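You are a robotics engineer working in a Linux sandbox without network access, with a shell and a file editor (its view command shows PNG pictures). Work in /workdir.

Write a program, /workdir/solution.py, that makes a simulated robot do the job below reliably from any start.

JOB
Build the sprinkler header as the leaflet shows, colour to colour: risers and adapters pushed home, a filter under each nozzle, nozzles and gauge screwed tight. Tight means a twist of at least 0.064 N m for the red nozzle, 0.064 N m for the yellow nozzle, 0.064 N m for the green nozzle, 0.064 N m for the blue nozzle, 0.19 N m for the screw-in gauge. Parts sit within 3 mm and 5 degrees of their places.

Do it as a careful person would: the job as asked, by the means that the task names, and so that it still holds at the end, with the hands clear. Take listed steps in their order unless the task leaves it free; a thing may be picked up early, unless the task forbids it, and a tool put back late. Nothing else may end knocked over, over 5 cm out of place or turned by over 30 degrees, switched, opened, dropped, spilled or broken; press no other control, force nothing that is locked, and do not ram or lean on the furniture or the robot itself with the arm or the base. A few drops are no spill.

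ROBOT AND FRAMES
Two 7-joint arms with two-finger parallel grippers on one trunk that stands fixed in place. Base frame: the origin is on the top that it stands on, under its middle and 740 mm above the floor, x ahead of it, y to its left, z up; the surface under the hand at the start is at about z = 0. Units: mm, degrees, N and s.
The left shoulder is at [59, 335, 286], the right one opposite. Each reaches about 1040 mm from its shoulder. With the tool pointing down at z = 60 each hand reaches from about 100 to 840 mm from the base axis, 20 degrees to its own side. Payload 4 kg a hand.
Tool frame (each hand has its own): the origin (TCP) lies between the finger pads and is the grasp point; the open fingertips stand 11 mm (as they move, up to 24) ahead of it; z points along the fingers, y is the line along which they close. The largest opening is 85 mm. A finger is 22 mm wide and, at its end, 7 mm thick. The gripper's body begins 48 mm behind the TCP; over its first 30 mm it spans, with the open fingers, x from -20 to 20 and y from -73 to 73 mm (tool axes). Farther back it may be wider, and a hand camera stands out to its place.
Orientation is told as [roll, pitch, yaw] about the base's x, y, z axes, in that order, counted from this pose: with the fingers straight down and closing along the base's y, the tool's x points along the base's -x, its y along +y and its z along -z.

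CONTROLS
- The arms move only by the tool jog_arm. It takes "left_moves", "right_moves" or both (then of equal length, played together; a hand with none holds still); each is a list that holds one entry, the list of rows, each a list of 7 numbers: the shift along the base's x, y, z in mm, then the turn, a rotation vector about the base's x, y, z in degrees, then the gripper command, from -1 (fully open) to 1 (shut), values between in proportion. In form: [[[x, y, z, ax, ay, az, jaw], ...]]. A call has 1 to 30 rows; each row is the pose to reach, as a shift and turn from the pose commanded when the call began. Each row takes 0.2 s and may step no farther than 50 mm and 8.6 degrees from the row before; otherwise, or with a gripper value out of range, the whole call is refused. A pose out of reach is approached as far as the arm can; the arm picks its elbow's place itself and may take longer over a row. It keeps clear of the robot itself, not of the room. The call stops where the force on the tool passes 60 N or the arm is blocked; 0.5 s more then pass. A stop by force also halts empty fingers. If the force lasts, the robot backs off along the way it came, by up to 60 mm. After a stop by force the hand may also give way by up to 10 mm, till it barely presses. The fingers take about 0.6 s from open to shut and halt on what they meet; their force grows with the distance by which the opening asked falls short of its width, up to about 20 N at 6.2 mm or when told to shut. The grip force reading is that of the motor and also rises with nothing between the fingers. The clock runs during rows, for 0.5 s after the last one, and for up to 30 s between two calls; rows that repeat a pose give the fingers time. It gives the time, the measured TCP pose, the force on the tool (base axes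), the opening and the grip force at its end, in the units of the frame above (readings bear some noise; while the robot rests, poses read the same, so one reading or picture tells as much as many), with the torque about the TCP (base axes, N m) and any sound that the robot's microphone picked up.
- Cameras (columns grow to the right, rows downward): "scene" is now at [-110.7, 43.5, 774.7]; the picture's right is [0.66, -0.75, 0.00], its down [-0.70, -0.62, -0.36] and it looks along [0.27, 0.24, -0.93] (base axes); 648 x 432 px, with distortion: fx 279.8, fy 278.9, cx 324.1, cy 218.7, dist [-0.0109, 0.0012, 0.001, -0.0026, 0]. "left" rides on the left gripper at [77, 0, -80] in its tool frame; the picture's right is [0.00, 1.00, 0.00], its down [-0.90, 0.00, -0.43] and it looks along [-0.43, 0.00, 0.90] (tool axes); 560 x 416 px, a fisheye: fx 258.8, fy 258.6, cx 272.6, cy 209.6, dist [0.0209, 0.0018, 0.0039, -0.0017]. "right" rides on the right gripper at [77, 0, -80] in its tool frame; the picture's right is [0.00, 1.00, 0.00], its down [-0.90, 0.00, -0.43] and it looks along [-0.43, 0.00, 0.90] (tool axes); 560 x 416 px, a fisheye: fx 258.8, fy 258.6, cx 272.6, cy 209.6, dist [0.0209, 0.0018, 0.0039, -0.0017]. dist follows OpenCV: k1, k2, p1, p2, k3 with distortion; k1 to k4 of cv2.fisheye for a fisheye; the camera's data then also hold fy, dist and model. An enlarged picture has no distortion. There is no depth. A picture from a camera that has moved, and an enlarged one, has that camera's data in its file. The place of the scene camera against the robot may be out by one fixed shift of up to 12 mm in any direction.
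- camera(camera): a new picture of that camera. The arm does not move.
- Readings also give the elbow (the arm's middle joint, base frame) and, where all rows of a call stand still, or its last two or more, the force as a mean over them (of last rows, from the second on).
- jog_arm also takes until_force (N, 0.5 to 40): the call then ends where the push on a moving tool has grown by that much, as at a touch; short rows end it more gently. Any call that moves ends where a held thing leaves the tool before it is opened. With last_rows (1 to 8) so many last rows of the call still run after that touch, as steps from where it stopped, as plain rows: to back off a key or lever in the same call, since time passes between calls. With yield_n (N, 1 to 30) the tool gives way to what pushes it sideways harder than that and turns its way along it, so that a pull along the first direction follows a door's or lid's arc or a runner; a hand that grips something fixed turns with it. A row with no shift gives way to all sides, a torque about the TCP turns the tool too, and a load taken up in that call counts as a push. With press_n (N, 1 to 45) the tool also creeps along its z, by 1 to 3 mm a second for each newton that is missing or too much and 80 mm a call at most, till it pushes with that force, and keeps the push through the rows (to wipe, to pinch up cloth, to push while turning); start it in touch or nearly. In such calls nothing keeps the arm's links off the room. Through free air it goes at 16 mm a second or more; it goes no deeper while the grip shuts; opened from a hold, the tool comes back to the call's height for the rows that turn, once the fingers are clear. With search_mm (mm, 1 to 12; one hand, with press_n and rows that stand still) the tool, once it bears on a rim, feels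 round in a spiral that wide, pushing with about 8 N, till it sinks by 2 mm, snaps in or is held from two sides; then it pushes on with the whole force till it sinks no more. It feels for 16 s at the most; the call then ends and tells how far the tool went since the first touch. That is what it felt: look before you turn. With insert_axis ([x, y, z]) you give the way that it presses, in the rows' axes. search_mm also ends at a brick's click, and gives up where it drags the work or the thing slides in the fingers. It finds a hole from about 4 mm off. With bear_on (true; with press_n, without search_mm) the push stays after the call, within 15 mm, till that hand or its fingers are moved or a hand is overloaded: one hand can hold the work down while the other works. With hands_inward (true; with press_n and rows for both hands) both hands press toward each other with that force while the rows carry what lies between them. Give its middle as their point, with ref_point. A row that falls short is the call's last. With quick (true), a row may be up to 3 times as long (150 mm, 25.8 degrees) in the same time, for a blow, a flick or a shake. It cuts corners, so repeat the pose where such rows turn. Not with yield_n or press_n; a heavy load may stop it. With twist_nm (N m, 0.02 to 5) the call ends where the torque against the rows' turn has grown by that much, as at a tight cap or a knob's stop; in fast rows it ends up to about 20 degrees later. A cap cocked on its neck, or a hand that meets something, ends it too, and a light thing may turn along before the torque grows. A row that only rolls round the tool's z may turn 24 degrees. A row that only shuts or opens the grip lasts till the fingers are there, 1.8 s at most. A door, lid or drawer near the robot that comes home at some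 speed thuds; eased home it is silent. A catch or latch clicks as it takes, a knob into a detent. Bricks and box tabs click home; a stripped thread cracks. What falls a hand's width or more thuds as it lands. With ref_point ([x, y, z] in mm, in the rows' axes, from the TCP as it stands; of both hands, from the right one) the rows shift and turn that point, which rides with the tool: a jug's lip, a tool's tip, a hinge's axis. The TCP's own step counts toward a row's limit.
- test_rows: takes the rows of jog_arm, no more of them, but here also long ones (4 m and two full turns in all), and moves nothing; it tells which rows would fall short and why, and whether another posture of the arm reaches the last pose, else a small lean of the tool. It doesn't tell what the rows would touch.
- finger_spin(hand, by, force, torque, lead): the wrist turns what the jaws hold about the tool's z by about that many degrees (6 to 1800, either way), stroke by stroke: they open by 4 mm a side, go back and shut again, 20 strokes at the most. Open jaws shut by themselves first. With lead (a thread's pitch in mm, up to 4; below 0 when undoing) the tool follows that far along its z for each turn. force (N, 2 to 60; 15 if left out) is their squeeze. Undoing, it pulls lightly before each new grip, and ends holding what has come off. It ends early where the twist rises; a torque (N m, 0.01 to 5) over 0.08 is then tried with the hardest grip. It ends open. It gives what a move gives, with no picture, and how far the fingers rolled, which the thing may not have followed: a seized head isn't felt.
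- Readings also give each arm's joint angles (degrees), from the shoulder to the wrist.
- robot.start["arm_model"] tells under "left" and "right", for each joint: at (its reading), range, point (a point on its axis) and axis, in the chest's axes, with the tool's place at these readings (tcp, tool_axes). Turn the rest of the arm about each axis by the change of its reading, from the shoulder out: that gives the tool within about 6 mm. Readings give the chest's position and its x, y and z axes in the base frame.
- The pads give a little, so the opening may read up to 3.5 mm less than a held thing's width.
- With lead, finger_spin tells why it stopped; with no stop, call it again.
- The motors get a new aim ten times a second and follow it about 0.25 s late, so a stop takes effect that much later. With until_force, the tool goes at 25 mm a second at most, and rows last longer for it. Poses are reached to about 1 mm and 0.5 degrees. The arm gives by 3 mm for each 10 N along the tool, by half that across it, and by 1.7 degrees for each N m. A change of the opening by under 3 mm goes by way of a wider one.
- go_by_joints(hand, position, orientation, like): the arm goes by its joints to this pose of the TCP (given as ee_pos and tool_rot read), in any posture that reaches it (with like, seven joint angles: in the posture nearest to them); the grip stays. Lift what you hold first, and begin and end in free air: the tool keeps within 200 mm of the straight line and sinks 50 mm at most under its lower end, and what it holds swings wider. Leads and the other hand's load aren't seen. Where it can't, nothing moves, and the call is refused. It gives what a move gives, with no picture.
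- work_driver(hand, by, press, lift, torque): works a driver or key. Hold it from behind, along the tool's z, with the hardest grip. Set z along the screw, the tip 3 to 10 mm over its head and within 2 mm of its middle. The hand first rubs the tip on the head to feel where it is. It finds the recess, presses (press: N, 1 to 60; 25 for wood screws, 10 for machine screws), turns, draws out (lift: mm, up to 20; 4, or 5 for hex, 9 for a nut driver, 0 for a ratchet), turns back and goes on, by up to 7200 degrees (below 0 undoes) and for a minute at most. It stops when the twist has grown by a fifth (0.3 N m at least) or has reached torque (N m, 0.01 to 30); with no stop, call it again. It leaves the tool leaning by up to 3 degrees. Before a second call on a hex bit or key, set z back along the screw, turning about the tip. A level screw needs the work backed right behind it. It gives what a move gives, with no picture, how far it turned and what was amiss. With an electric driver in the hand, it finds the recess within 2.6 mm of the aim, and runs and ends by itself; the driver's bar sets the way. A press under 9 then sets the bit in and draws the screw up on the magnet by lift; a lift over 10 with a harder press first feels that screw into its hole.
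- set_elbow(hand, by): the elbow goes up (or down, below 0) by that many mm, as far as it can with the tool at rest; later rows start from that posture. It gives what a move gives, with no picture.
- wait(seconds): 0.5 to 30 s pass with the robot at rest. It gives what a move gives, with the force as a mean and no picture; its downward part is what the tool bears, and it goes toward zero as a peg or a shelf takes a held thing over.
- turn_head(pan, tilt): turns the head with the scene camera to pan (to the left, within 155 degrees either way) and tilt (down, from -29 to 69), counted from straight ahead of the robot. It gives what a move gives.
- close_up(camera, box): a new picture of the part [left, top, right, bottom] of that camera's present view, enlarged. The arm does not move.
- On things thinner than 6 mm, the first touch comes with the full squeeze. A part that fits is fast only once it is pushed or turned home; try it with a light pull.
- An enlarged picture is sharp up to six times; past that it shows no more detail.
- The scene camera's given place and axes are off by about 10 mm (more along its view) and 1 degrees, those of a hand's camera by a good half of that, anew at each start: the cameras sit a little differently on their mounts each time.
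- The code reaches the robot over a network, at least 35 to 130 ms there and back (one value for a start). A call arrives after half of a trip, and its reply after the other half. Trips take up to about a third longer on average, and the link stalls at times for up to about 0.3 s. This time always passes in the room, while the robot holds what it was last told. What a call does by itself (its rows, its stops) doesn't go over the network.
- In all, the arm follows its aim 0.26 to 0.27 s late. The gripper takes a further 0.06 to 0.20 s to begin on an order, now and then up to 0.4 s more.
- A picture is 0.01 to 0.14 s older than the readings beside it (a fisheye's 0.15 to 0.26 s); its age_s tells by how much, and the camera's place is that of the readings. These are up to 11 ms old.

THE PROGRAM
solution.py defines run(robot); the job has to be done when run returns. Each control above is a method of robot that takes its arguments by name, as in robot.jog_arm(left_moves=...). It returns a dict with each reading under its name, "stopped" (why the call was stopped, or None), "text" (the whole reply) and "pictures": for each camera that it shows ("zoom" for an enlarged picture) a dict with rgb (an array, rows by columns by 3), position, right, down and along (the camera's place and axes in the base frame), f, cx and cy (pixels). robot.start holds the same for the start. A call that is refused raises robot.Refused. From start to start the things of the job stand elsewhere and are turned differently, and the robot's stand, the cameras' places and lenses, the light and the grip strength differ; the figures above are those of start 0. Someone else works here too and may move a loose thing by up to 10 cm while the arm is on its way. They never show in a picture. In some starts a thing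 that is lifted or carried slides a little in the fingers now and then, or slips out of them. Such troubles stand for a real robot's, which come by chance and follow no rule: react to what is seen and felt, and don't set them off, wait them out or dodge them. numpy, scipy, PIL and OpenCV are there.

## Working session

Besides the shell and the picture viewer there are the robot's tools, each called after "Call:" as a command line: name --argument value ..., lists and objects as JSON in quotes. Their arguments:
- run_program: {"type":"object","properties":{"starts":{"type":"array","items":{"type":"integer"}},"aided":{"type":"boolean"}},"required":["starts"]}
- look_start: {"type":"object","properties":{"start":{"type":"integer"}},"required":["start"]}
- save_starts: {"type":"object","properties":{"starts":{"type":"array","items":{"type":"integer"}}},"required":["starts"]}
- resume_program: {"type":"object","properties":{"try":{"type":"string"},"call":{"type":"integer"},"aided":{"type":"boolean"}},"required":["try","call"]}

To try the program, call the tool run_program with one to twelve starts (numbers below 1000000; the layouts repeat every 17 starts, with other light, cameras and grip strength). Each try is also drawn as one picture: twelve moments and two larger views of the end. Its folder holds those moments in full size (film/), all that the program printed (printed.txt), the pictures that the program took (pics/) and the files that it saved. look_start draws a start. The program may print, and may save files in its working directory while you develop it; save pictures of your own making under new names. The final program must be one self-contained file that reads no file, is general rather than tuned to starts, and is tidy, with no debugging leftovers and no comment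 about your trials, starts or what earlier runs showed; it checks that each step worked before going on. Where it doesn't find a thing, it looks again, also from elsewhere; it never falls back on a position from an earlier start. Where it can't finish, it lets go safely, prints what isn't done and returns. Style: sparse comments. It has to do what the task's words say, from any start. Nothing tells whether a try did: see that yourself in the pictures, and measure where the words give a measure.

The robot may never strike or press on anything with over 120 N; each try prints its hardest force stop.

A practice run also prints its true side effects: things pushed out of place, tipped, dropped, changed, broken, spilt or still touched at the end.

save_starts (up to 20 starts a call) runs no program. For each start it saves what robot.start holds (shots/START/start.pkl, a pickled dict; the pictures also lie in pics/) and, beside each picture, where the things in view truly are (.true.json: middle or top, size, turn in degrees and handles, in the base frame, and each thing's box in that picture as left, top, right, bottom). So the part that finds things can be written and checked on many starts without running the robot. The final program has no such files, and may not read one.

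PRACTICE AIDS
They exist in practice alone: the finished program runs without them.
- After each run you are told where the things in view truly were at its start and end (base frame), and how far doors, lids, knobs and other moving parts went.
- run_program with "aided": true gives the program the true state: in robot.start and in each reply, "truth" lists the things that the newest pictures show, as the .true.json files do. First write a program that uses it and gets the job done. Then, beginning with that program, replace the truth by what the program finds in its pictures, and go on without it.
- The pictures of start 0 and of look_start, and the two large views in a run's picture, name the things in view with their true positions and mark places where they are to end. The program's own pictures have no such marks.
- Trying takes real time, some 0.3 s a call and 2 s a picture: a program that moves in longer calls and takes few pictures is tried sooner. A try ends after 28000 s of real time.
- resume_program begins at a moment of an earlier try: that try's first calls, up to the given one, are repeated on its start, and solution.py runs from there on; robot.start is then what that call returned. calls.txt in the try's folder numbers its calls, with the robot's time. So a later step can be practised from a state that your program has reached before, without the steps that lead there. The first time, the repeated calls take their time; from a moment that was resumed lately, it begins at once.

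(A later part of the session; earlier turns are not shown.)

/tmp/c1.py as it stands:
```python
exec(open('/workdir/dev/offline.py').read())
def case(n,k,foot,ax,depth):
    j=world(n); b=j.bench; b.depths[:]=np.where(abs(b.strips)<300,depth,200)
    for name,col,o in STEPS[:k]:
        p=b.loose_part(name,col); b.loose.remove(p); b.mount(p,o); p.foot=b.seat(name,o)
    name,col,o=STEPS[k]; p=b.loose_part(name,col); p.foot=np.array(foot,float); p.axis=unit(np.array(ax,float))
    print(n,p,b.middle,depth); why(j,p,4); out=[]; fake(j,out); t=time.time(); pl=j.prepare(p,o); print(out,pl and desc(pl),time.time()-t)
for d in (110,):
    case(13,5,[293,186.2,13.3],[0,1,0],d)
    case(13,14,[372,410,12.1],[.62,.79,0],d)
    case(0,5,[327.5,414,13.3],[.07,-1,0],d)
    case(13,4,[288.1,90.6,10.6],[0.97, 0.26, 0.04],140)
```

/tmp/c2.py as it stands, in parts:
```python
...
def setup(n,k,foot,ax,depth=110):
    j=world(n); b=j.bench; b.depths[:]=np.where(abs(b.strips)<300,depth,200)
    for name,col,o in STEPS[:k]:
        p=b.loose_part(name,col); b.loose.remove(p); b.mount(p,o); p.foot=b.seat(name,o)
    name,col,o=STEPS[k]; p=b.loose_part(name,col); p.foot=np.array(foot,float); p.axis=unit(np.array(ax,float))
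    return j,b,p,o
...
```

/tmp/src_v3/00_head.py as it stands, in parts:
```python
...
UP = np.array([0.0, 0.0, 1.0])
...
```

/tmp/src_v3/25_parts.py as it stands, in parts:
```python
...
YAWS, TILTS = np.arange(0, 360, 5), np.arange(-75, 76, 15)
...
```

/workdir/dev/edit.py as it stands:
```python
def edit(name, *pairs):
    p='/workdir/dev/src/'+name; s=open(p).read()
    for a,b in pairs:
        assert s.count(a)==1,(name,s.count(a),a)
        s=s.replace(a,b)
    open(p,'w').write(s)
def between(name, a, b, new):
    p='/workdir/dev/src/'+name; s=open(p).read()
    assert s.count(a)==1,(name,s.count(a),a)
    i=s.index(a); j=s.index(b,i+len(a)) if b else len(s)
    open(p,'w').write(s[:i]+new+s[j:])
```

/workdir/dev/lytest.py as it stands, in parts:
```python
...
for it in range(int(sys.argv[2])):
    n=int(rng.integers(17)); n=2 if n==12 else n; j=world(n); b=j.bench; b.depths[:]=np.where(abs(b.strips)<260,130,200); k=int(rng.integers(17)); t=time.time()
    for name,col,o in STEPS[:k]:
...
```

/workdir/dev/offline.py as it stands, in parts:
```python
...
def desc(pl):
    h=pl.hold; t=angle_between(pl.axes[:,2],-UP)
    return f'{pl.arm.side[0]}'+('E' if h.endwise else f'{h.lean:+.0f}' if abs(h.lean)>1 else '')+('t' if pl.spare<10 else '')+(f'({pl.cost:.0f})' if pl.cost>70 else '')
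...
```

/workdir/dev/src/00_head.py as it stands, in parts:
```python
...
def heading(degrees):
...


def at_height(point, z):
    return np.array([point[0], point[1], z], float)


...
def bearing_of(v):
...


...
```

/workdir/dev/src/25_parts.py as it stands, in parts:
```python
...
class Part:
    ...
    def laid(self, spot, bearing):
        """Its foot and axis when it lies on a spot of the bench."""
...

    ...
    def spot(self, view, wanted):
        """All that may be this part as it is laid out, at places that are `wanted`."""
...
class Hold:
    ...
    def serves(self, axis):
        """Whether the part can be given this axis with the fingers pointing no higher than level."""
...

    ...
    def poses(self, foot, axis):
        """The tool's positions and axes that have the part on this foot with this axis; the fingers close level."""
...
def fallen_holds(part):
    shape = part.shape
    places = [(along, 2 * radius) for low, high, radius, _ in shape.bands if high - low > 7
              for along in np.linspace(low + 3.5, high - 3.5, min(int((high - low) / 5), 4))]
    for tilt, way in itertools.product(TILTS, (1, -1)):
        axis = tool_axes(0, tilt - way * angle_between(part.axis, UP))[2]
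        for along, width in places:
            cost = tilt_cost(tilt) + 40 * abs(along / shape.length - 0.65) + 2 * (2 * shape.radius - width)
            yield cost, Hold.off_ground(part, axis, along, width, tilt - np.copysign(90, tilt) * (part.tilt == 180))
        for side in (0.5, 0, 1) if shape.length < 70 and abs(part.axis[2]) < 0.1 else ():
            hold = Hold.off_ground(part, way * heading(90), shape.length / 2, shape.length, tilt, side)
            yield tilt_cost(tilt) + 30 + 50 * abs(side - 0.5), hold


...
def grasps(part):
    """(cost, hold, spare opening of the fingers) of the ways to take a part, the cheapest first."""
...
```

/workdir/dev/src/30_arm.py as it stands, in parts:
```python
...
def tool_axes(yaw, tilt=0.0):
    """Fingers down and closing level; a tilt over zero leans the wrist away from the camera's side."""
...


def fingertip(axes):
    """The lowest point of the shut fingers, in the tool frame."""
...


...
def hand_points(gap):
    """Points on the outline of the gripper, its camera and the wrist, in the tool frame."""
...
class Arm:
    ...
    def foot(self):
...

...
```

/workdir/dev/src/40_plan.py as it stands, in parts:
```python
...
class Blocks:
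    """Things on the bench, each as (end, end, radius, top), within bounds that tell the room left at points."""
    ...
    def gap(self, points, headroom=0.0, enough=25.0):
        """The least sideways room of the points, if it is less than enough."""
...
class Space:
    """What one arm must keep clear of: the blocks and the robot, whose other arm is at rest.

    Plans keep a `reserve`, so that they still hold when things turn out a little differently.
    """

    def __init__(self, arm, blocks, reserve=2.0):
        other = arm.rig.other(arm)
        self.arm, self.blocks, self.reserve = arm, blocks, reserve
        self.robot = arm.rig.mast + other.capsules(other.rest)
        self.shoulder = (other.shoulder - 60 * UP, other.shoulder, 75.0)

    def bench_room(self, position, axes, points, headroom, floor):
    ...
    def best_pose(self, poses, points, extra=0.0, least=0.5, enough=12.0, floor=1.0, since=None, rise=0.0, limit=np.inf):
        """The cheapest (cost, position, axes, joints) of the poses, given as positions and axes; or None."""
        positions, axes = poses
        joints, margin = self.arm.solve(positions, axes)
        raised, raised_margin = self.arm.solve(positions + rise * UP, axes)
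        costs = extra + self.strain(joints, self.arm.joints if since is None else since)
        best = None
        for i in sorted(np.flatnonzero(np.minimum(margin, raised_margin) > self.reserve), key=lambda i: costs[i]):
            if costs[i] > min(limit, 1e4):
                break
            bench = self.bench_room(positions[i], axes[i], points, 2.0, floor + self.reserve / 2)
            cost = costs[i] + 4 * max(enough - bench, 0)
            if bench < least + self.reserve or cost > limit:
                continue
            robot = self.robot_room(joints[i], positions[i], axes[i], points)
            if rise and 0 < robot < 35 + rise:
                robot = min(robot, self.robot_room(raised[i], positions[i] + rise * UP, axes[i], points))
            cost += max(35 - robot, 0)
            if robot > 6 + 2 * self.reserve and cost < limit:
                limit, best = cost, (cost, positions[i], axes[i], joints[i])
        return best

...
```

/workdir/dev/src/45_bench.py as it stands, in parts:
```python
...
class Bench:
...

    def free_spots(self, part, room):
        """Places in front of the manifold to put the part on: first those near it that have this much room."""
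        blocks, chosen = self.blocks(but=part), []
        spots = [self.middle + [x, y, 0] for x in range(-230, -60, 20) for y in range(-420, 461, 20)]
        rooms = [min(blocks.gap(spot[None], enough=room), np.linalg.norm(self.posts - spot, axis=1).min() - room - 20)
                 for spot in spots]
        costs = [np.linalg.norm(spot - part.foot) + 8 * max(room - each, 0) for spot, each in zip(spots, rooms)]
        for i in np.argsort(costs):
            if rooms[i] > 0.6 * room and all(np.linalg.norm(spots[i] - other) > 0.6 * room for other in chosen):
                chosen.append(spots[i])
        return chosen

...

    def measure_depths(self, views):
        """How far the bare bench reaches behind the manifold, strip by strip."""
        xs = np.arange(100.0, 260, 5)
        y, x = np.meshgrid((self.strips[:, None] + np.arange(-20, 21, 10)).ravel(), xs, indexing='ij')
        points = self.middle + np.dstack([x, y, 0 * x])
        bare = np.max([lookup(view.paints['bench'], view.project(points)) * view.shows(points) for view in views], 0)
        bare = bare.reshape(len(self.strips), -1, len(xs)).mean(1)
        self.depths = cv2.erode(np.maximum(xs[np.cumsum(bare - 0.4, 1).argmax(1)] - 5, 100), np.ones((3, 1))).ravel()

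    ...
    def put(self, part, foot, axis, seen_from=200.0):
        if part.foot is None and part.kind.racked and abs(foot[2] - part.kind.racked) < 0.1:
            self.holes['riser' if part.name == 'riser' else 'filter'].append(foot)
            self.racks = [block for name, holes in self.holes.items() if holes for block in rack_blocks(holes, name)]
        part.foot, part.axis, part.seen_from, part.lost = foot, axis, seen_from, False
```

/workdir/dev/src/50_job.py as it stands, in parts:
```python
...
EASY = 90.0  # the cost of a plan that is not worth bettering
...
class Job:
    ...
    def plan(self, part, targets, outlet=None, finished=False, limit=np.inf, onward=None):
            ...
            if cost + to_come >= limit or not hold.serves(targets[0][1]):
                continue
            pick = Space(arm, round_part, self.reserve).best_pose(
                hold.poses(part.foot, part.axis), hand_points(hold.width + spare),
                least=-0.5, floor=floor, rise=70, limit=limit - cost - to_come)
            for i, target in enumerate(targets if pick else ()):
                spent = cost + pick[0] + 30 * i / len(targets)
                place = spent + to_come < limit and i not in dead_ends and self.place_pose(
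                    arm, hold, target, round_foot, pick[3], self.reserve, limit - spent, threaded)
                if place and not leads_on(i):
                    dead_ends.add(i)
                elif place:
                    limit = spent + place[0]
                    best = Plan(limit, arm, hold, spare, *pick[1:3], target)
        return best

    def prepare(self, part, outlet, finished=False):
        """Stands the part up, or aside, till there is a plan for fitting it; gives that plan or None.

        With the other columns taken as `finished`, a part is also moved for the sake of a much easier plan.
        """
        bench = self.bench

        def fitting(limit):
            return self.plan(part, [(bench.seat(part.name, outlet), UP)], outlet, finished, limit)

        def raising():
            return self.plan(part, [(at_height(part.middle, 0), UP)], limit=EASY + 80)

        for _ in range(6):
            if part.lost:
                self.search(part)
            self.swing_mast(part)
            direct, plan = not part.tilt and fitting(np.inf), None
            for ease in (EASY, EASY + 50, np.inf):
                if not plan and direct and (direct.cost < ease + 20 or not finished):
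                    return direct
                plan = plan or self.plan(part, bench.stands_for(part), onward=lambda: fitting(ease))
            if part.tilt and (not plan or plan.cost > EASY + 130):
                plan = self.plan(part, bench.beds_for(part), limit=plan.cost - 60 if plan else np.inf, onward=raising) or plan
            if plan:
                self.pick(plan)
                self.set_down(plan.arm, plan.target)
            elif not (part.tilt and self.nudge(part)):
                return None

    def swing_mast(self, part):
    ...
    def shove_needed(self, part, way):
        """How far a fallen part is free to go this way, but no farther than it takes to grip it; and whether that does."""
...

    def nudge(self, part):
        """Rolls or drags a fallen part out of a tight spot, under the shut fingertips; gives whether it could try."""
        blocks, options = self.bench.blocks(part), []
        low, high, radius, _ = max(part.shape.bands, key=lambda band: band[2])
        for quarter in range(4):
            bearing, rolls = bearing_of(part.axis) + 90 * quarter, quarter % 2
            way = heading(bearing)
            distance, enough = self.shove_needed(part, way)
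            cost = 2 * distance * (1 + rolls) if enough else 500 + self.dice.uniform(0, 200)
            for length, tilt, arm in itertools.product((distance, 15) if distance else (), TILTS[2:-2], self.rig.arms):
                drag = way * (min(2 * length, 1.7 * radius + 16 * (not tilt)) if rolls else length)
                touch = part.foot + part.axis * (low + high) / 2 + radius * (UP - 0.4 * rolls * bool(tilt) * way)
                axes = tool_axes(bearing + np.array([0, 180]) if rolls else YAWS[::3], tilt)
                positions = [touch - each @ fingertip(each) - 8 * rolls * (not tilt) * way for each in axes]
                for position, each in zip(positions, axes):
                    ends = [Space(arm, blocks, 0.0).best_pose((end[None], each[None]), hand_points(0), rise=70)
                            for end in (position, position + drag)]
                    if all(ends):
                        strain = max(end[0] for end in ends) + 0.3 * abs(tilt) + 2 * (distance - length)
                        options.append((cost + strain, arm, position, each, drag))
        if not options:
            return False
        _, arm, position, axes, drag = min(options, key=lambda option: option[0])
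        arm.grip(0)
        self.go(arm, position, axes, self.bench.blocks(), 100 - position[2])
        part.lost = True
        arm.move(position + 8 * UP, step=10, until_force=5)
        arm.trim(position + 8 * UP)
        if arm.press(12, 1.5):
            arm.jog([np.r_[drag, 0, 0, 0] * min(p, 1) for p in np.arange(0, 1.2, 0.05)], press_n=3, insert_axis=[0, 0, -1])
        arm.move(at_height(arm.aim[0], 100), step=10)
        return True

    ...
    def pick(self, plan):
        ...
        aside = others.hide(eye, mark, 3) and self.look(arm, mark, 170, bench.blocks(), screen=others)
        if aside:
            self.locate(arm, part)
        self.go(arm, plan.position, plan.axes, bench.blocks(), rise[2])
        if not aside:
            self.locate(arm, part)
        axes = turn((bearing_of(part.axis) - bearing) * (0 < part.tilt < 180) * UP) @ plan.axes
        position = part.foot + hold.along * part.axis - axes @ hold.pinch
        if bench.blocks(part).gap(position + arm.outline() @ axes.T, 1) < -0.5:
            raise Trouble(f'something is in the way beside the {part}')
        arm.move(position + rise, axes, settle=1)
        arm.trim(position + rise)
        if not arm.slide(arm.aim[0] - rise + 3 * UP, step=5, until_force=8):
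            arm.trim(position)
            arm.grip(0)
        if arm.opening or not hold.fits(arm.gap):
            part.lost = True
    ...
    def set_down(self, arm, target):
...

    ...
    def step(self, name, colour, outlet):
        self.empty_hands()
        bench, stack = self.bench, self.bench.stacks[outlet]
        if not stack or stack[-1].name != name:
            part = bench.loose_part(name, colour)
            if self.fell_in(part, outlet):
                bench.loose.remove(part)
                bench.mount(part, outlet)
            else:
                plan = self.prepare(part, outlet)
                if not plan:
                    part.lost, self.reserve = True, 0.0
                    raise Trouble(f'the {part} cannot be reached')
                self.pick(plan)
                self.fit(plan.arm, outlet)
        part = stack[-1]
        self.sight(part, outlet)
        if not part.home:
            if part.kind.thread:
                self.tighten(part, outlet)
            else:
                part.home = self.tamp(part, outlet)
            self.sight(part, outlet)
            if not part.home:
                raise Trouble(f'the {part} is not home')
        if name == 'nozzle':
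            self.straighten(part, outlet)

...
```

```bash
cd /workdir; cat > /tmp/e3.py <<'E'
exec(open('/workdir/dev/edit.py').read())
between('45_bench.py',"    def free_spots(self","    def measure_depths",'''    def free_spots(self, part, room, count):
        """Places to put the part on: first those near it that have this much room and are handy to an arm."""
        blocks, chosen = self.blocks(but=part), []
        spots = self.middle + [[x, y, 0] for x in range(-230, 201, 20) for y in range(-420, 601, 20) if x < -80 or y > 300]
        rooms = np.array([blocks.gap(spot[None], enough=room) for spot in spots])
        reaches = np.linalg.norm(spots[:, None] - self.posts, axis=2)
        awkward = np.maximum(2 * room - reaches.min(1), 0) + np.maximum(np.abs(reaches[:, 1:] - 480).min(1) - 110, 0)
        for i in np.argsort(np.linalg.norm(spots - part.foot, axis=1) + 8 * (room - rooms) + 5 * awkward):
            if rooms[i] > 0.6 * room and all(np.linalg.norm(spots[i] - other) > 0.7 * room for other in chosen):
                chosen.append(spots[i])
        return chosen[:count]

    def stands_for(self, part):
        return [(spot, UP) for spot in self.free_spots(part, 70, 24)]

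    def beds_for(self, part):
        return [part.laid(spot, bearing) for spot in self.free_spots(part, 110, 6) for bearing in range(0, 360, 30)]

''')
edit('45_bench.py',('''        part.foot, part.axis, part.seen_from, part.lost = foot, axis, seen_from, False
''','''        part.foot, part.axis, part.seen_from, part.lost = foot, axis, seen_from, False
        x, y, _ = part.middle - self.middle
        beside = np.abs(self.strips - y) < 80
        self.depths[beside] = np.maximum(self.depths[beside], x + part.shape.radius)
'''))
edit('40_plan.py',("        self.arm, self.blocks, self.reserve = arm, blocks, reserve\n","        self.arm, self.blocks, self.reserve, self.leeway = arm, blocks, max(reserve, 0), max(-reserve, 0)\n"),
("            if bench < least + self.reserve or cost > limit:","            if bench < least + self.reserve - self.leeway or cost > limit:"),
("    Plans keep a `reserve`, so that they still hold when things turn out a little differently.\n","""    Plans keep a `reserve`, so that they still hold when things turn out a little differently. One below zero lets
    the hand into the blocks, which are a little larger than the things.
"""))
edit('50_job.py',
('''            elif not (part.tilt and self.nudge(part)):
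                return None
''','''            elif not (self.make_room(part) or part.tilt and self.nudge(part)):
                return None

    def make_room(self, part):
        """Stands aside a neighbour that keeps the fingers from the part; gives whether there was one."""
        bench = self.bench
        gaps = {other: Blocks(part.blocks(), bench.bounds).gap(other.foot[None], enough=60) for other in bench.loose
                if other is not part and not other.lost and not other.tilt and not other.kind.racked}
        near = sorted((other for other in gaps if gaps[other] < 60), key=gaps.get)
        for other in near:
            other.lost = True
        helps = near and self.plan(part, [(part.foot, part.axis)])
        for other in near:
            other.lost = False
        for other in near if helps else ():
            plan = self.plan(other, bench.stands_for(other))
            if plan:
                self.pick(plan)
                self.set_down(plan.arm, plan.target)
                return True
        return False
'''),
("hold, target, round_foot, pick[3], self.reserve, limit - spent, threaded)","hold, target, round_foot, pick[3], max(self.reserve, 0), limit - spent, threaded)"),
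("@ axes.T, 1) < -0.5:","@ axes.T, 1) < min(self.reserve, 0) - 1.5:"),
("part.lost, self.reserve = True, 0.0","part.lost, self.reserve = True, max(self.reserve - 3, -7)"))
between('50_job.py',"    def nudge(self, part):","        if not options:",'''    def nudge(self, part):
        """Rolls or drags a fallen part out of a tight spot, under the shut fingertips; gives whether it could try."""
        blocks, options = self.bench.blocks(part), []
        radius, side = part.shape.radius, heading(bearing_of(part.axis) + 90)
        low, high = np.array([band[:2] for band in part.shape.bands if band[2] > radius - 0.5]).ravel()[[0, -1]]
        for quarter in range(4):
            bearing, rolls = bearing_of(part.axis) + 90 * quarter, quarter % 2
            way = heading(bearing)
            distance, enough = self.shove_needed(part, way)
            cost = 2 * distance * (1 + rolls) if enough else 500 + self.dice.uniform(0, 200)
            for length, tilt, arm, along, across in itertools.product(
                    {distance, 15} if distance else (), TILTS[2:-2], self.rig.arms, (low + 3, high - 3), (-1, 0, 1)):
                if across and tilt:
                    continue
                drag = way * (min(2 * length, 1.7 * radius + (8 - 8 * across * side @ way) * (not tilt)) if rolls else length)
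                touch = part.foot + along * part.axis + radius * (UP - 0.4 * rolls * bool(tilt) * way) + 7 * across * side
                axes = tool_axes(bearing + np.array([0, 180]) if rolls else bearing + YAWS[::6], tilt)
                positions = np.array([touch - each @ fingertip(each) for each in axes])
                space = Space(arm, blocks, min(self.reserve, 0))
                first = space.best_pose((positions, axes), hand_points(0), rise=70)
                last = first and space.best_pose((first[1][None] + drag, first[2][None]), hand_points(0), rise=70)
                if last:
                    strain = max(first[0], last[0]) + 0.3 * abs(tilt) + 2 * (distance - np.linalg.norm(drag) / (1 + rolls))
                    options.append((cost + strain, arm, *first[1:3], drag))
''')
E
python3 /tmp/e3.py; OMP_NUM_THREADS=1 timeout 550 python3 /tmp/c1.py | grep -v "^    " &
OMP_NUM_THREADS=1 timeout 550 python3 dev/plantest.py 0 1 2 3 4 5 6 7 8 9 10 11 13 14 15 16 | cut -c1-330; wait
```

```text
13 red adapter [250.  80.   0.] 110
{'bench': 1480, 'floor': 2656} 0 ok 0
['r+30t(201)>S[-130   20]', 'rE(111)>L[-130 -220]', 'l-45(127)>S[-150 -200]'] l 37.825785875320435
13 yellow nozzle [250.  80.   0.] 110
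{'bench': 980, 'floor': 2200, 'ik': 126} 126 ok 30
['Nl[ 9. 12.]', 'Nl[ 9. 12.]', 'Nl[ 9. 12.]', 'Nl[ 9. 12.]', 'Nl[ -9. -12.]', 'Nl[ 9. 12.]'] None 348.4943869113922
0 red adapter [300. 230.   0.] 110
{'bench': 1392, 'floor': 2656, 'ik': 44} 44 ok 0
['Nl[-6. 90.]', 'l+90>L[ 70 320]', 'l+75(130)>S[ 70 340]'] l 70.40210247039795
13 blue riser [250.  80.   0.] 140
{'bench': 220, 'floor': 336} 20 ok 12
['l+88(93)>L[ 90 500]', 'l+43(120)>S[130 480]'] l 4.6382293701171875
0 [ga l-10(90)>S[ 70 320] ] [yn r>S[-150 -120] ] [gn r>S[ -90 -180] ] g:l rr:l-10 yr:l gr:l br:l ra:r ya:r ga:l ba:r(72) f:l f:l f:l f:l rn:r(77) yn:r gn:r bn:r 21
1 [ya l>S[-130 -220] ] [rn pan51 ] [bn pan-61 ] g:r rr:r yr:l gr:l br:l ra:r+10 ya:l ga:r ba:r f:l f:l f:l f:l pan51 rn:l yn:r-10(93) gn:l pan-61 bn:r-10(88) 17
2 [yn r>S[-90 100] ] [gn pan37 ] g:r rr:r yr:l-4 gr:l-20(73) br:l ra:r-10(77) ya:r ga:r ba:r-20(83) f:l f:l f:l f:l rn:r(72) yn:r gn:l bn:r 16
3 [ya r>S[ -90 -180] ] [ba l-30(112)>S[ 70 320] ] [rn l-30(113)>S[ -90 -420] ] [yn r-10(90)>S[-150 -420] ] g:l-4(93) rr:l-10 yr:l-4 gr:l br:l ra:l(74) ya:r ga:l-20(75) ba:l f:l f:l f:l f:l rn:l yn:l gn:r bn:r 63
4 [ra r(72)>S[ -90 -180] ] [rn r>S[-130 -240] ] [yn l-30(105)>S[-150  360] ] g:l rr:l yr:l gr:l br:l ra:l-10 ya:l-20(109) ga:l-30(91) ba:r+10(86) f:l f:l f:l f:l rn:l-10(86) yn:l gn:l bn:r 54
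5 [ra l(80)>S[ 30 320] ] [ya r(76)>S[-110 -220] ] [rn r>S[-130 -300] ] [yn r-20(87)>S[ -90 -140] ] [bn l>S[ -90 -380] ] g:l rr:l yr:l gr:l br:l ra:l ya:l-4 ga:l-30(93) ba:r+10(89) f:l f:l f:l f:l rn:l yn:r+10(87) gn:r bn:r 47
6 [rn l>S[ -90 -140] ] [yn l(70)>S[110 480] ] g:r rr:l-10 yr:l gr:l br:l ra:r-20(96) ya:r ga:r ba:r f:l f:l f:l f:l rn:r yn:l gn:l bn:r 31
7 [yn r>S[-90  40] ] [gn pan20 ] g:r-10(79) rr:r-20(116) yr:r gr:l-30(87) br:r pan-30 ra:r-4(72) ya:r ga:r ba:r f:r-30(109) f:r-30(107) f:l f:l+4 rn:l yn:l pan20 gn:l-10(78) bn:l 37
8 [bn l>S[-110 -200] ] g:r rr:l-30(144) yr:l-4 gr:l-10 br:l-10 ra:r ya:r-20(98) ga:r ba:r+10(91) f:l f:l f:l f:l rn:l-10(94) yn:r gn:l-10(96) bn:l 44
9 [ya r>S[-90 -40] ] [rn l>S[-110 -200] ] g:r rr:l-20(94) yr:l gr:l-4 br:l-10 ra:r ya:r ga:r-10(73) ba:r f:l f:l f:l f:l rn:l yn:r gn:l bn:l 35
10 [ya r>S[-90 -20] ] [rn pan67 ] [gn pan-47 ] [bn l>S[ -90 -200] ] g:r+10(89) rr:l-10(90) yr:l gr:l br:l ra:r-10 ya:r ga:l-30(96) ba:r f:l f:l f:l f:l pan67 rn:r yn:r pan-47 gn:r bn:l 42
11 [rn pan55 ] [yn pan-55 ] [gn pan29 l-20(88)>S[-170 -200] ] g:r rr:r yr:l gr:l-10 br:l ra:r ya:r ga:r+10 ba:r f:l f:l f:l f:l pan55 rn:l pan-55 yn:r gn:l-10(85) bn:r(71) 25
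13 [rn pan-23 r-20(86)>S[-150   20] ] [gn pan57 ] g:r rr:l-10 yr:l gr:l br:l ra:r+10(81) ya:r(85) ga:l-30(97) ba:r f:l f:l f:l f:l rn:r yn:r-20(113) gn:r-20(98) bn:l-10(102) 36
14 [ra l(76)>S[-90 200] ] [ya l(86)>S[-130   80] ] [ga pan40 ] [rn r-45(173)>S[-10 320] ] [gn l>S[ 90 320] ] g:r pan-22 rr:l yr:r gr:r br:r ra:l ya:l pan40 ga:l ba:r f:r f:r f:r f:r rn:l yn:l-20(99) gn:r bn:r-20(104) 27
15 [ba pan39 ] [bn l-10(72)>S[-150  -20] ] g:r rr:r yr:l gr:l-10 br:l ra:l ya:l-4(81) ga:r ba:l f:r-20(90) f:r-10(78) f:r-4 f:r rn:l-20(102) yn:l gn:l bn:l 17
```

```bash
cd /workdir; cat > /tmp/c3.py <<'E'
__name__='x'; exec(open('/tmp/c2.py').read())
j,b,p,o=setup(13,14,[372,410,12.1],[.62,.79,0])
print([ (s-b.middle)[:2].tolist() for s in b.free_spots(p,110,6)])
for T in b.beds_for(p)[:12:3]:
    p.foot,p.axis=T; t=time.time(); r=j.plan(p,[(at_height(p.middle,0),UP)]); print(T,r and desc(r),round(time.time()-t,1))
for c,h,sp in grasps(p):
    if sp>10 and not h.endwise and h.serves(UP):
        P,A=h.poses(p.foot,p.axis); lo=[round((x+hand_points(h.width+sp)@a.T)[:,2].min(),1) for x,a in zip(P,A)]
        P,A=h.poses(np.zeros(3),UP); print(round(c),round(h.lean),round(h.along),h.pinch,lo,round((P[0]+hand_points(h.width+14)@A[0].T)[:,2].min(),1))
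E
OMP_NUM_THREADS=1 timeout 500 python3 /tmp/c3.py | cut -c1-170 | head -40
```

```text
[[90.0, 500.0], [30.0, 560.0], [-50.0, 580.0], [110.0, 580.0], [-130.0, 60.0], [-130.0, 580.0]]
(array([327.35, 580.  ,  12.05]), array([1., 0., 0.])) None 0.3
(array([340.  , 567.35,  12.05]), array([0., 1., 0.])) None 0.3
(array([352.65, 580.  ,  12.05]), array([-1.,  0.,  0.])) None 0.4
(array([340.  , 592.65,  12.05]), array([-0., -1.,  0.])) None 0.3
0 -90 16 [ 0.  0. 14.] [np.float64(2.6), np.float64(-297.0)] -80.6
0 90 16 [ 0.  0. 14.] [np.float64(-297.0), np.float64(2.6)] -36.6
10 -90 10 [ 0.  0. 14.] [np.float64(2.6), np.float64(-297.0)] -87.0
10 90 10 [ 0.  0. 14.] [np.float64(-297.0), np.float64(2.6)] -43.1
10 75 16 [-1.  0. 17.] [np.float64(-301.2), np.float64(2.7)] -9.2
10 -75 16 [ 0.  0. 17.] [np.float64(2.9), np.float64(-301.5)] -53.2
20 -90 4 [ 0.  0. 14.] [np.float64(2.6), np.float64(-297.0)] -93.5
20 90 4 [ 0.  0. 14.] [np.float64(-297.0), np.float64(2.6)] -49.5
21 75 10 [-1.  0. 17.] [np.float64(-301.2), np.float64(2.7)] -15.7
21 -75 10 [ 0.  0. 17.] [np.float64(2.9), np.float64(-301.5)] -59.7
23 60 16 [ 2.  0. 18.] [np.float64(-283.5), np.float64(2.8)] 2.4
23 -60 16 [-3.  0. 18.] [np.float64(3.3), np.float64(-284.0)] -23.2
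31 75 4 [-1.  0. 17.] [np.float64(-301.2), np.float64(2.7)] -22.1
31 -75 4 [ 0.  0. 17.] [np.float64(2.9), np.float64(-301.5)] -66.1
34 60 10 [ 2.  0. 18.] [np.float64(-283.5), np.float64(2.8)] -4.1
34 -60 10 [-3.  0. 18.] [np.float64(3.3), np.float64(-284.0)] -29.7
39 45 16 [ 5.  0. 16.] [np.float64(-244.6), np.float64(2.5)] -0.2
39 -45 16 [-5.  0. 17.] [np.float64(3.2), np.float64(-245.3)] 0.5
44 60 4 [ 2.  0. 18.] [np.float64(-283.5), np.float64(2.8)] -10.5
44 -60 4 [-3.  0. 18.] [np.float64(3.3), np.float64(-284.0)] -36.1
49 45 10 [ 5.  0. 16.] [np.float64(-244.6), np.float64(2.5)] -6.7
49 -45 10 [-5.  0. 17.] [np.float64(3.2), np.float64(-245.3)] -6.0
58 30 16 [ 6.  0. 14.] [np.float64(-188.3), np.float64(-21.8)] -0.3
58 -30 16 [-6.  0. 15.] [np.float64(3.5), np.float64(-188.8)] 0.5
60 45 4 [ 5.  0. 16.] [np.float64(-244.6), np.float64(2.5)] -13.1
60 -45 4 [-5.  0. 17.] [np.float64(3.2), np.float64(-245.3)] -12.4
68 30 10 [ 6.  0. 14.] [np.float64(-188.3), np.float64(-21.8)] -6.8
68 -30 10 [-6.  0. 15.] [np.float64(3.5), np.float64(-188.8)] -5.9
78 30 4 [ 6.  0. 14.] [np.float64(-188.3), np.float64(-21.8)] -13.2
78 -30 4 [-6.  0. 15.] [np.float64(3.5), np.float64(-188.8)] -12.4
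79 15 16 [5. 0. 9.] [np.float64(-116.9), np.float64(-54.8)] -1.7
79 -15 16 [-4.  0. 13.] [np.float64(-11.7), np.float64(-118.6)] 2.4
89 15 10 [5. 0. 9.] [np.float64(-116.9), np.float64(-54.8)] -8.2
89 -15 10 [-4.  0. 13.] [np.float64(-11.7), np.float64(-118.6)] -4.1
99 15 4 [5. 0. 9.] [np.float64(-116.9), np.float64(-54.8)] -14.6
```

```bash
cd /workdir; cat > /tmp/e4.py <<'E'
exec(open('/workdir/dev/edit.py').read())
edit('25_parts.py',("np.linspace(low + 3.5, high - 3.5, min(int((high - low) / 5), 4))","np.linspace(low + 3.5, high - 1.7, min(int((high - low) / 6) + 1, 4))"))
edit('45_bench.py',("range(-420, 601, 20)","range(-340, 601, 20)"))
edit('50_job.py',('''        def raising():
            return self.plan(part, [(at_height(part.middle, 0), UP)], limit=EASY + 80)
''','''        def raising(limit):
            return self.plan(part, [(at_height(part.middle, 0), UP)], limit=limit)
'''),
('''            if part.tilt and (not plan or plan.cost > EASY + 130):
                plan = self.plan(part, bench.beds_for(part), limit=plan.cost - 60 if plan else np.inf, onward=raising) or plan
''','''            if part.tilt and (not plan or plan.cost > EASY + 130):
                beds, limit = bench.beds_for(part), plan.cost - 60 if plan else np.inf
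                plan = (self.plan(part, beds, limit=limit, onward=lambda: raising(EASY + 90)) or plan
                        or self.plan(part, beds, onward=lambda: raising(np.inf)))
'''))
E
python3 /tmp/e4.py; sed -i 's/np.where(abs(b.strips)<260,130,200)/np.where(abs(b.strips)<300,rng.choice([110,130,160]),250)/' dev/lytest.py; (OMP_NUM_THREADS=1 timeout 280 python3 /tmp/c1.py | grep -v "^    \|bench'" ; OMP_NUM_THREADS=1 timeout 280 python3 dev/lytest.py 11 40 | cut -c1-170 ) > /tmp/o1 &
OMP_NUM_THREADS=1 timeout 560 python3 dev/lytest.py 12 60 | cut -c1-170 > /tmp/o2; wait; cat /tmp/o1 /tmp/o2
```

```text
13 red adapter [250.  80.   0.] 110
['r+30t(201)>S[-130   20]', 'rE(111)>L[-130 -220]', 'l-45(127)>S[-150 -200]'] l 21.740848302841187
13 yellow nozzle [250.  80.   0.] 110
['lE(136)>L[-50 580]', 'l+60(135)>S[-130  600]'] l 20.989492654800415
0 red adapter [300. 230.   0.] 110
['Nl[-6. 90.]', 'l+90>L[ 70 320]', 'l+75(130)>S[ 70 340]'] l 47.99414324760437
13 blue riser [250.  80.   0.] 140
['l+88(91)>L[ 90 500]', 'l+43(120)>S[130 480]'] l 11.217402696609497
0 L2 red nozzle 90 [ -74. -160.] abs[176. -80.] b25 room 34 l-90(74)>L[130 440] l+60(135)>S[170 340] l 13s
1 L8 yellow riser 87.5 [ 70. 140.] abs[320. 220.] b-121 room 18 l+88(114)>L[130 440] r-43(119)>S[170 380] l 8s
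2 L16 yellow nozzle 90 [-77.  19.] abs[173. 399.] b174 room 35 Nl[-28.   3.] lE(87)>L[ 70 320] l-45(125)>S[ 70 320] l 21s
3 L2 yellow adapter 90 [-67. -18.] abs[183.  62.] b-37 room 17 rEt(145)>L[-150   80] r+75(142)>S[-230  120] r-20(84) 12s
4 L5 blue riser 87.5 [-111.    1.] abs[189. 331.] b58 room 3 r+88(217)>S[-230 -180] r 2s
5 L2 blue nozzle 90 [-108.  -17.] abs[142.  63.] b168 room 67 l+105(99)>L[130 440] r-45(129)>S[130 460] l 23s
6 L7 filter 85.5 [ 39. -42.] abs[289. -62.] b6 room 0  NONE 17s
7 L2 blue riser 87.5 [-71. 127.] abs[179. 207.] b113 room 16 Nl[  6. -14.] r-88t(259)>S[ -90 -220] l 17s
8 L8 yellow adapter 180 [-100.   54.] abs[150. 134.] b88 room 62 r+150(176)>L[ 70 520] l+75(142)>S[ 10 580] l 33s
9 L16 yellow nozzle 90 [-108.  -53.] abs[142. 327.] b0 room 40  NONE 25s
10 L2 blue nozzle 90 [-82. -84.] abs[168.  -4.] b-131 room 44 l+90(75)>L[-130 -200] l+60(132)>S[-150 -200] l 19s
11 L4 red adapter 90 [-57. -37.] abs[243. 293.] b-70 room 18 rE(134)>L[-130 -200] r-45(126)>S[-150 -180] l-10 19s
12 L14 filter 85.5 [115. -70.] abs[ 365. -290.] b105 room 34 r+41(128)>S[110 320] l 3s
13 L4 red nozzle 90 [-48.   5.] abs[252. 335.] b-67 room 14 Nr[-11.  26.] l-135(140)>L[-190  380] l+60(120)>S[-210  380] l 21s
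14 L3 filter 85.5 [-70. -97.] abs[180. 183.] b134 room 4 r-20(105)>S[ -90 -180] lE(114)>L[ 90 320] l+71(127)>S[ 70 320] l 16s
15 L13 red riser 87.5 [-88. 305.] abs[162. 385.] b-94 room 50 l-118(112)>L[ 90 500] l+43(116)>S[110 480] l 6s
16 L11 yellow nozzle 90 [-149.  -32.] abs[101.  48.] b-26 room 86 pan-50 r-75(73)>L[-190   80] r+60(174)>S[ 90 500] l 16s
0 L10 blue nozzle 90 [  43. -200.] abs[293. -70.] b-119 room 18 lE(121)>L[150 340] l+60(128)>S[150 340] l 12s
1 L16 red riser 87.5 [-148.  240.] abs[102. 620.] b7 room 4 lE(127)>L[ 30 340] l+43(113)>S[ 30 380] l 4s
2 L4 filter 85.5 [-146. -183.] abs[154. 147.] b171 room 67 r-86>L[-130 -200] r+56(136)>S[-190 -220] l-4(83) 9s
3 L2 red nozzle 90 [ -79. -123.] abs[171. -43.] b157 room 38 l+90(118)>L[130 440] r-45(129)>S[130 460] l 24s
4 L10 yellow riser 87.5 [62. 27.] abs[312. 157.] b-110 room 17 Nr[ 28. -10.] l+73(169)>S[170 320] l 13s
5 L15 red riser 87.5 [-119.   97.] abs[131. -23.] b-81 room 13 pan65 l+73(170)>S[-210  -20] l+20(72) 3s
6 L13 blue adapter 90 [-75. -38.] abs[175.  42.] b-24 room 23 l-90>L[-150 -240] l+45(125)>S[-170 -240] l 19s
7 L2 red riser 87.5 [-84. 254.] abs[166. 334.] b-51 room 4 Nl[-9. 12.] Nl[-9. 12.] Nl[ 44. -55.] Nr[-9. 12.] Nl[-9. 12.] Nr[-9. 12.] NONE 167s
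8 L9 red nozzle 180 [ 41. -10.] abs[291.  70.] b-37 room 12 Nl[12. -9.] r+135t(230)>L[150 380] l-45(128)>S[170 360] l 52s
9 L0 green nozzle 90 [ 95. -91.] abs[395. 139.] b45 room 14 l+105(97)>L[ 90 320] l-45(126)>S[ 90 320] l 5s
10 L11 gauge 90 [  29. -218.] abs[ 279. -138.] b-165 room 4 lE(78)>L[ -90 -200] r+75(145)>S[ -90 -200] r-4(81) 7s
11 L7 red adapter 90 [-122.   62.] abs[128.  42.] b-159 room 39 pan-57 l-90>L[130 540] l+75(131)>S[130 540] l 10s
12 L0 filter 85.5 [-114. -112.] abs[186. 118.] b173 room 23 r+71(174)>S[-150  -80] r 2s
13 L8 green riser 87.5 [-72.  18.] abs[178.  98.] b-70 room 4 r-103(139)>L[-230  100] r-28(154)>S[-190  100] r 11s
14 L14 yellow nozzle 90 [39. 54.] abs[ 289. -166.] b-61 room 4 rEt(200)>L[ 70 320] l+60(128)>S[110 380] l 9s
15 L5 filter 85.5 [ -74. -294.] abs[226.  36.] b179 room 10 l+71(161)>S[-170 -340] pan71 l 3s
16 L16 red adapter 90 [-114.  217.] abs[136. 597.] b-103 room 7 l-105>L[ 30 340] l+60(143)>S[ 50 360] l 6s
17 L13 yellow riser 87.5 [ 64. 154.] abs[314. 234.] b-53 room 9 r+88(179)>S[-230   60] l+10(75) 3s
18 L15 yellow nozzle 90 [-45. -15.] abs[ 205. -135.] b101 room 14 lE(146)>L[-210  -40] l+60(151)>S[-230  -40] l-10(90) 28s
19 L2 yellow riser 87.5 [ 70. 312.] abs[320. 392.] b-85 room 8 l-103(106)>L[130 440] r-43(124)>S[170 380] l 5s
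20 L8 gauge 54 [-115.  155.] abs[135. 235.] b94 room 46 l-84(112)>L[130 440] l+60(132)>S[170 360] l-4(80) 6s
21 L2 blue nozzle 90 [-173. -202.] abs[  77. -122.] b97 room 88 l-90>L[-150 -220] l+60(147)>S[-210 -240] l-10(82) 6s
22 L2 blue nozzle 90 [-48. -95.] abs[202. -15.] b-24 room 7 lEt(231)>L[-130 -200] l+60(132)>S[-170 -220] l 11s
23 L3 blue adapter 90 [-73.  76.] abs[177. 356.] b13 room 20  NONE 24s
24 L11 green riser 87.5 [-98. 227.] abs[152. 307.] b-74 room 14 Nr[-4. 14.] r>S[-90 120] r+58(170)>S[130 460] l 14s
25 L2 blue riser 87.5 [-69. 144.] abs[181. 224.] b74 room 22 l-103(128)>L[130 440] l-73(133)>S[150 400] l 4s
26 L3 red adapter 90 [ 52. 123.] abs[302. 403.] b62 room 10 l+45t(193)>S[ 70 320] l-4 1s
27 L15 yellow adapter 90 [55. -7.] abs[ 305. -127.] b49 room 9 l+75(170)>S[-210  -20] l+10 3s
28 L13 red adapter 90 [-118.  153.] abs[132. 233.] b-81 room 16 l+60(146)>S[-130 -200] l 3s
29 L3 blue nozzle 90 [ -92. -141.] abs[158. 139.] b132 room 55 l-105(98)>L[ 90 320] l-45(125)>S[ 90 320] l 21s
30 L8 filter 85.5 [  86. -215.] abs[ 336. -135.] b75 room 33 lE(81)>L[-110 -220] l+56(132)>S[-190 -260] l+4 9s
31 L2 blue adapter 90 [  46. -166.] abs[296. -86.] b-56 room 2 r+45(163)>S[-150   40] r 1s
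```

```bash
cd /workdir; ls; ls dev dev/src; wc -l dev/src/*; cat dev/build.sh; ls runs | tail -20
```

```text
__pycache__
dev
pics
runs
shots
solution.py
start0
dev:
bot.py
brief.sh
build.sh
cam.py
data.py
drops.py
edit.py
ev.sh
exp1.py
fixes.pkl
last.sh
layouts.pkl
lytest.py
manifolds.pkl
mont.py
offline.py
plantest.py
shots.py
src
tail.py
x.sh

dev/src:
00_head.py
10_camera.py
20_vision.py
25_parts.py
30_arm.py
40_plan.py
45_bench.py
50_job.py
   62 dev/src/00_head.py
  118 dev/src/10_camera.py
  236 dev/src/20_vision.py
  320 dev/src/25_parts.py
  253 dev/src/30_arm.py
  158 dev/src/40_plan.py
  170 dev/src/45_bench.py
  631 dev/src/50_job.py
 1948 total
#!/bin/bash
# dev/build.sh [extra files...] -> solution.py
cd /workdir; cat dev/src/*.py "$@" > solution.py; python3 -m py_compile solution.py
022_start11
022_start12
022_start13
022_start14
022_start16
022_start2
022_start5
022_start8
022_start9
023_start0
023_start13
023_start14
023_start16
023_start2
023_start4
023_start5
023_start8
024_start0
024_start17
024_start34
```

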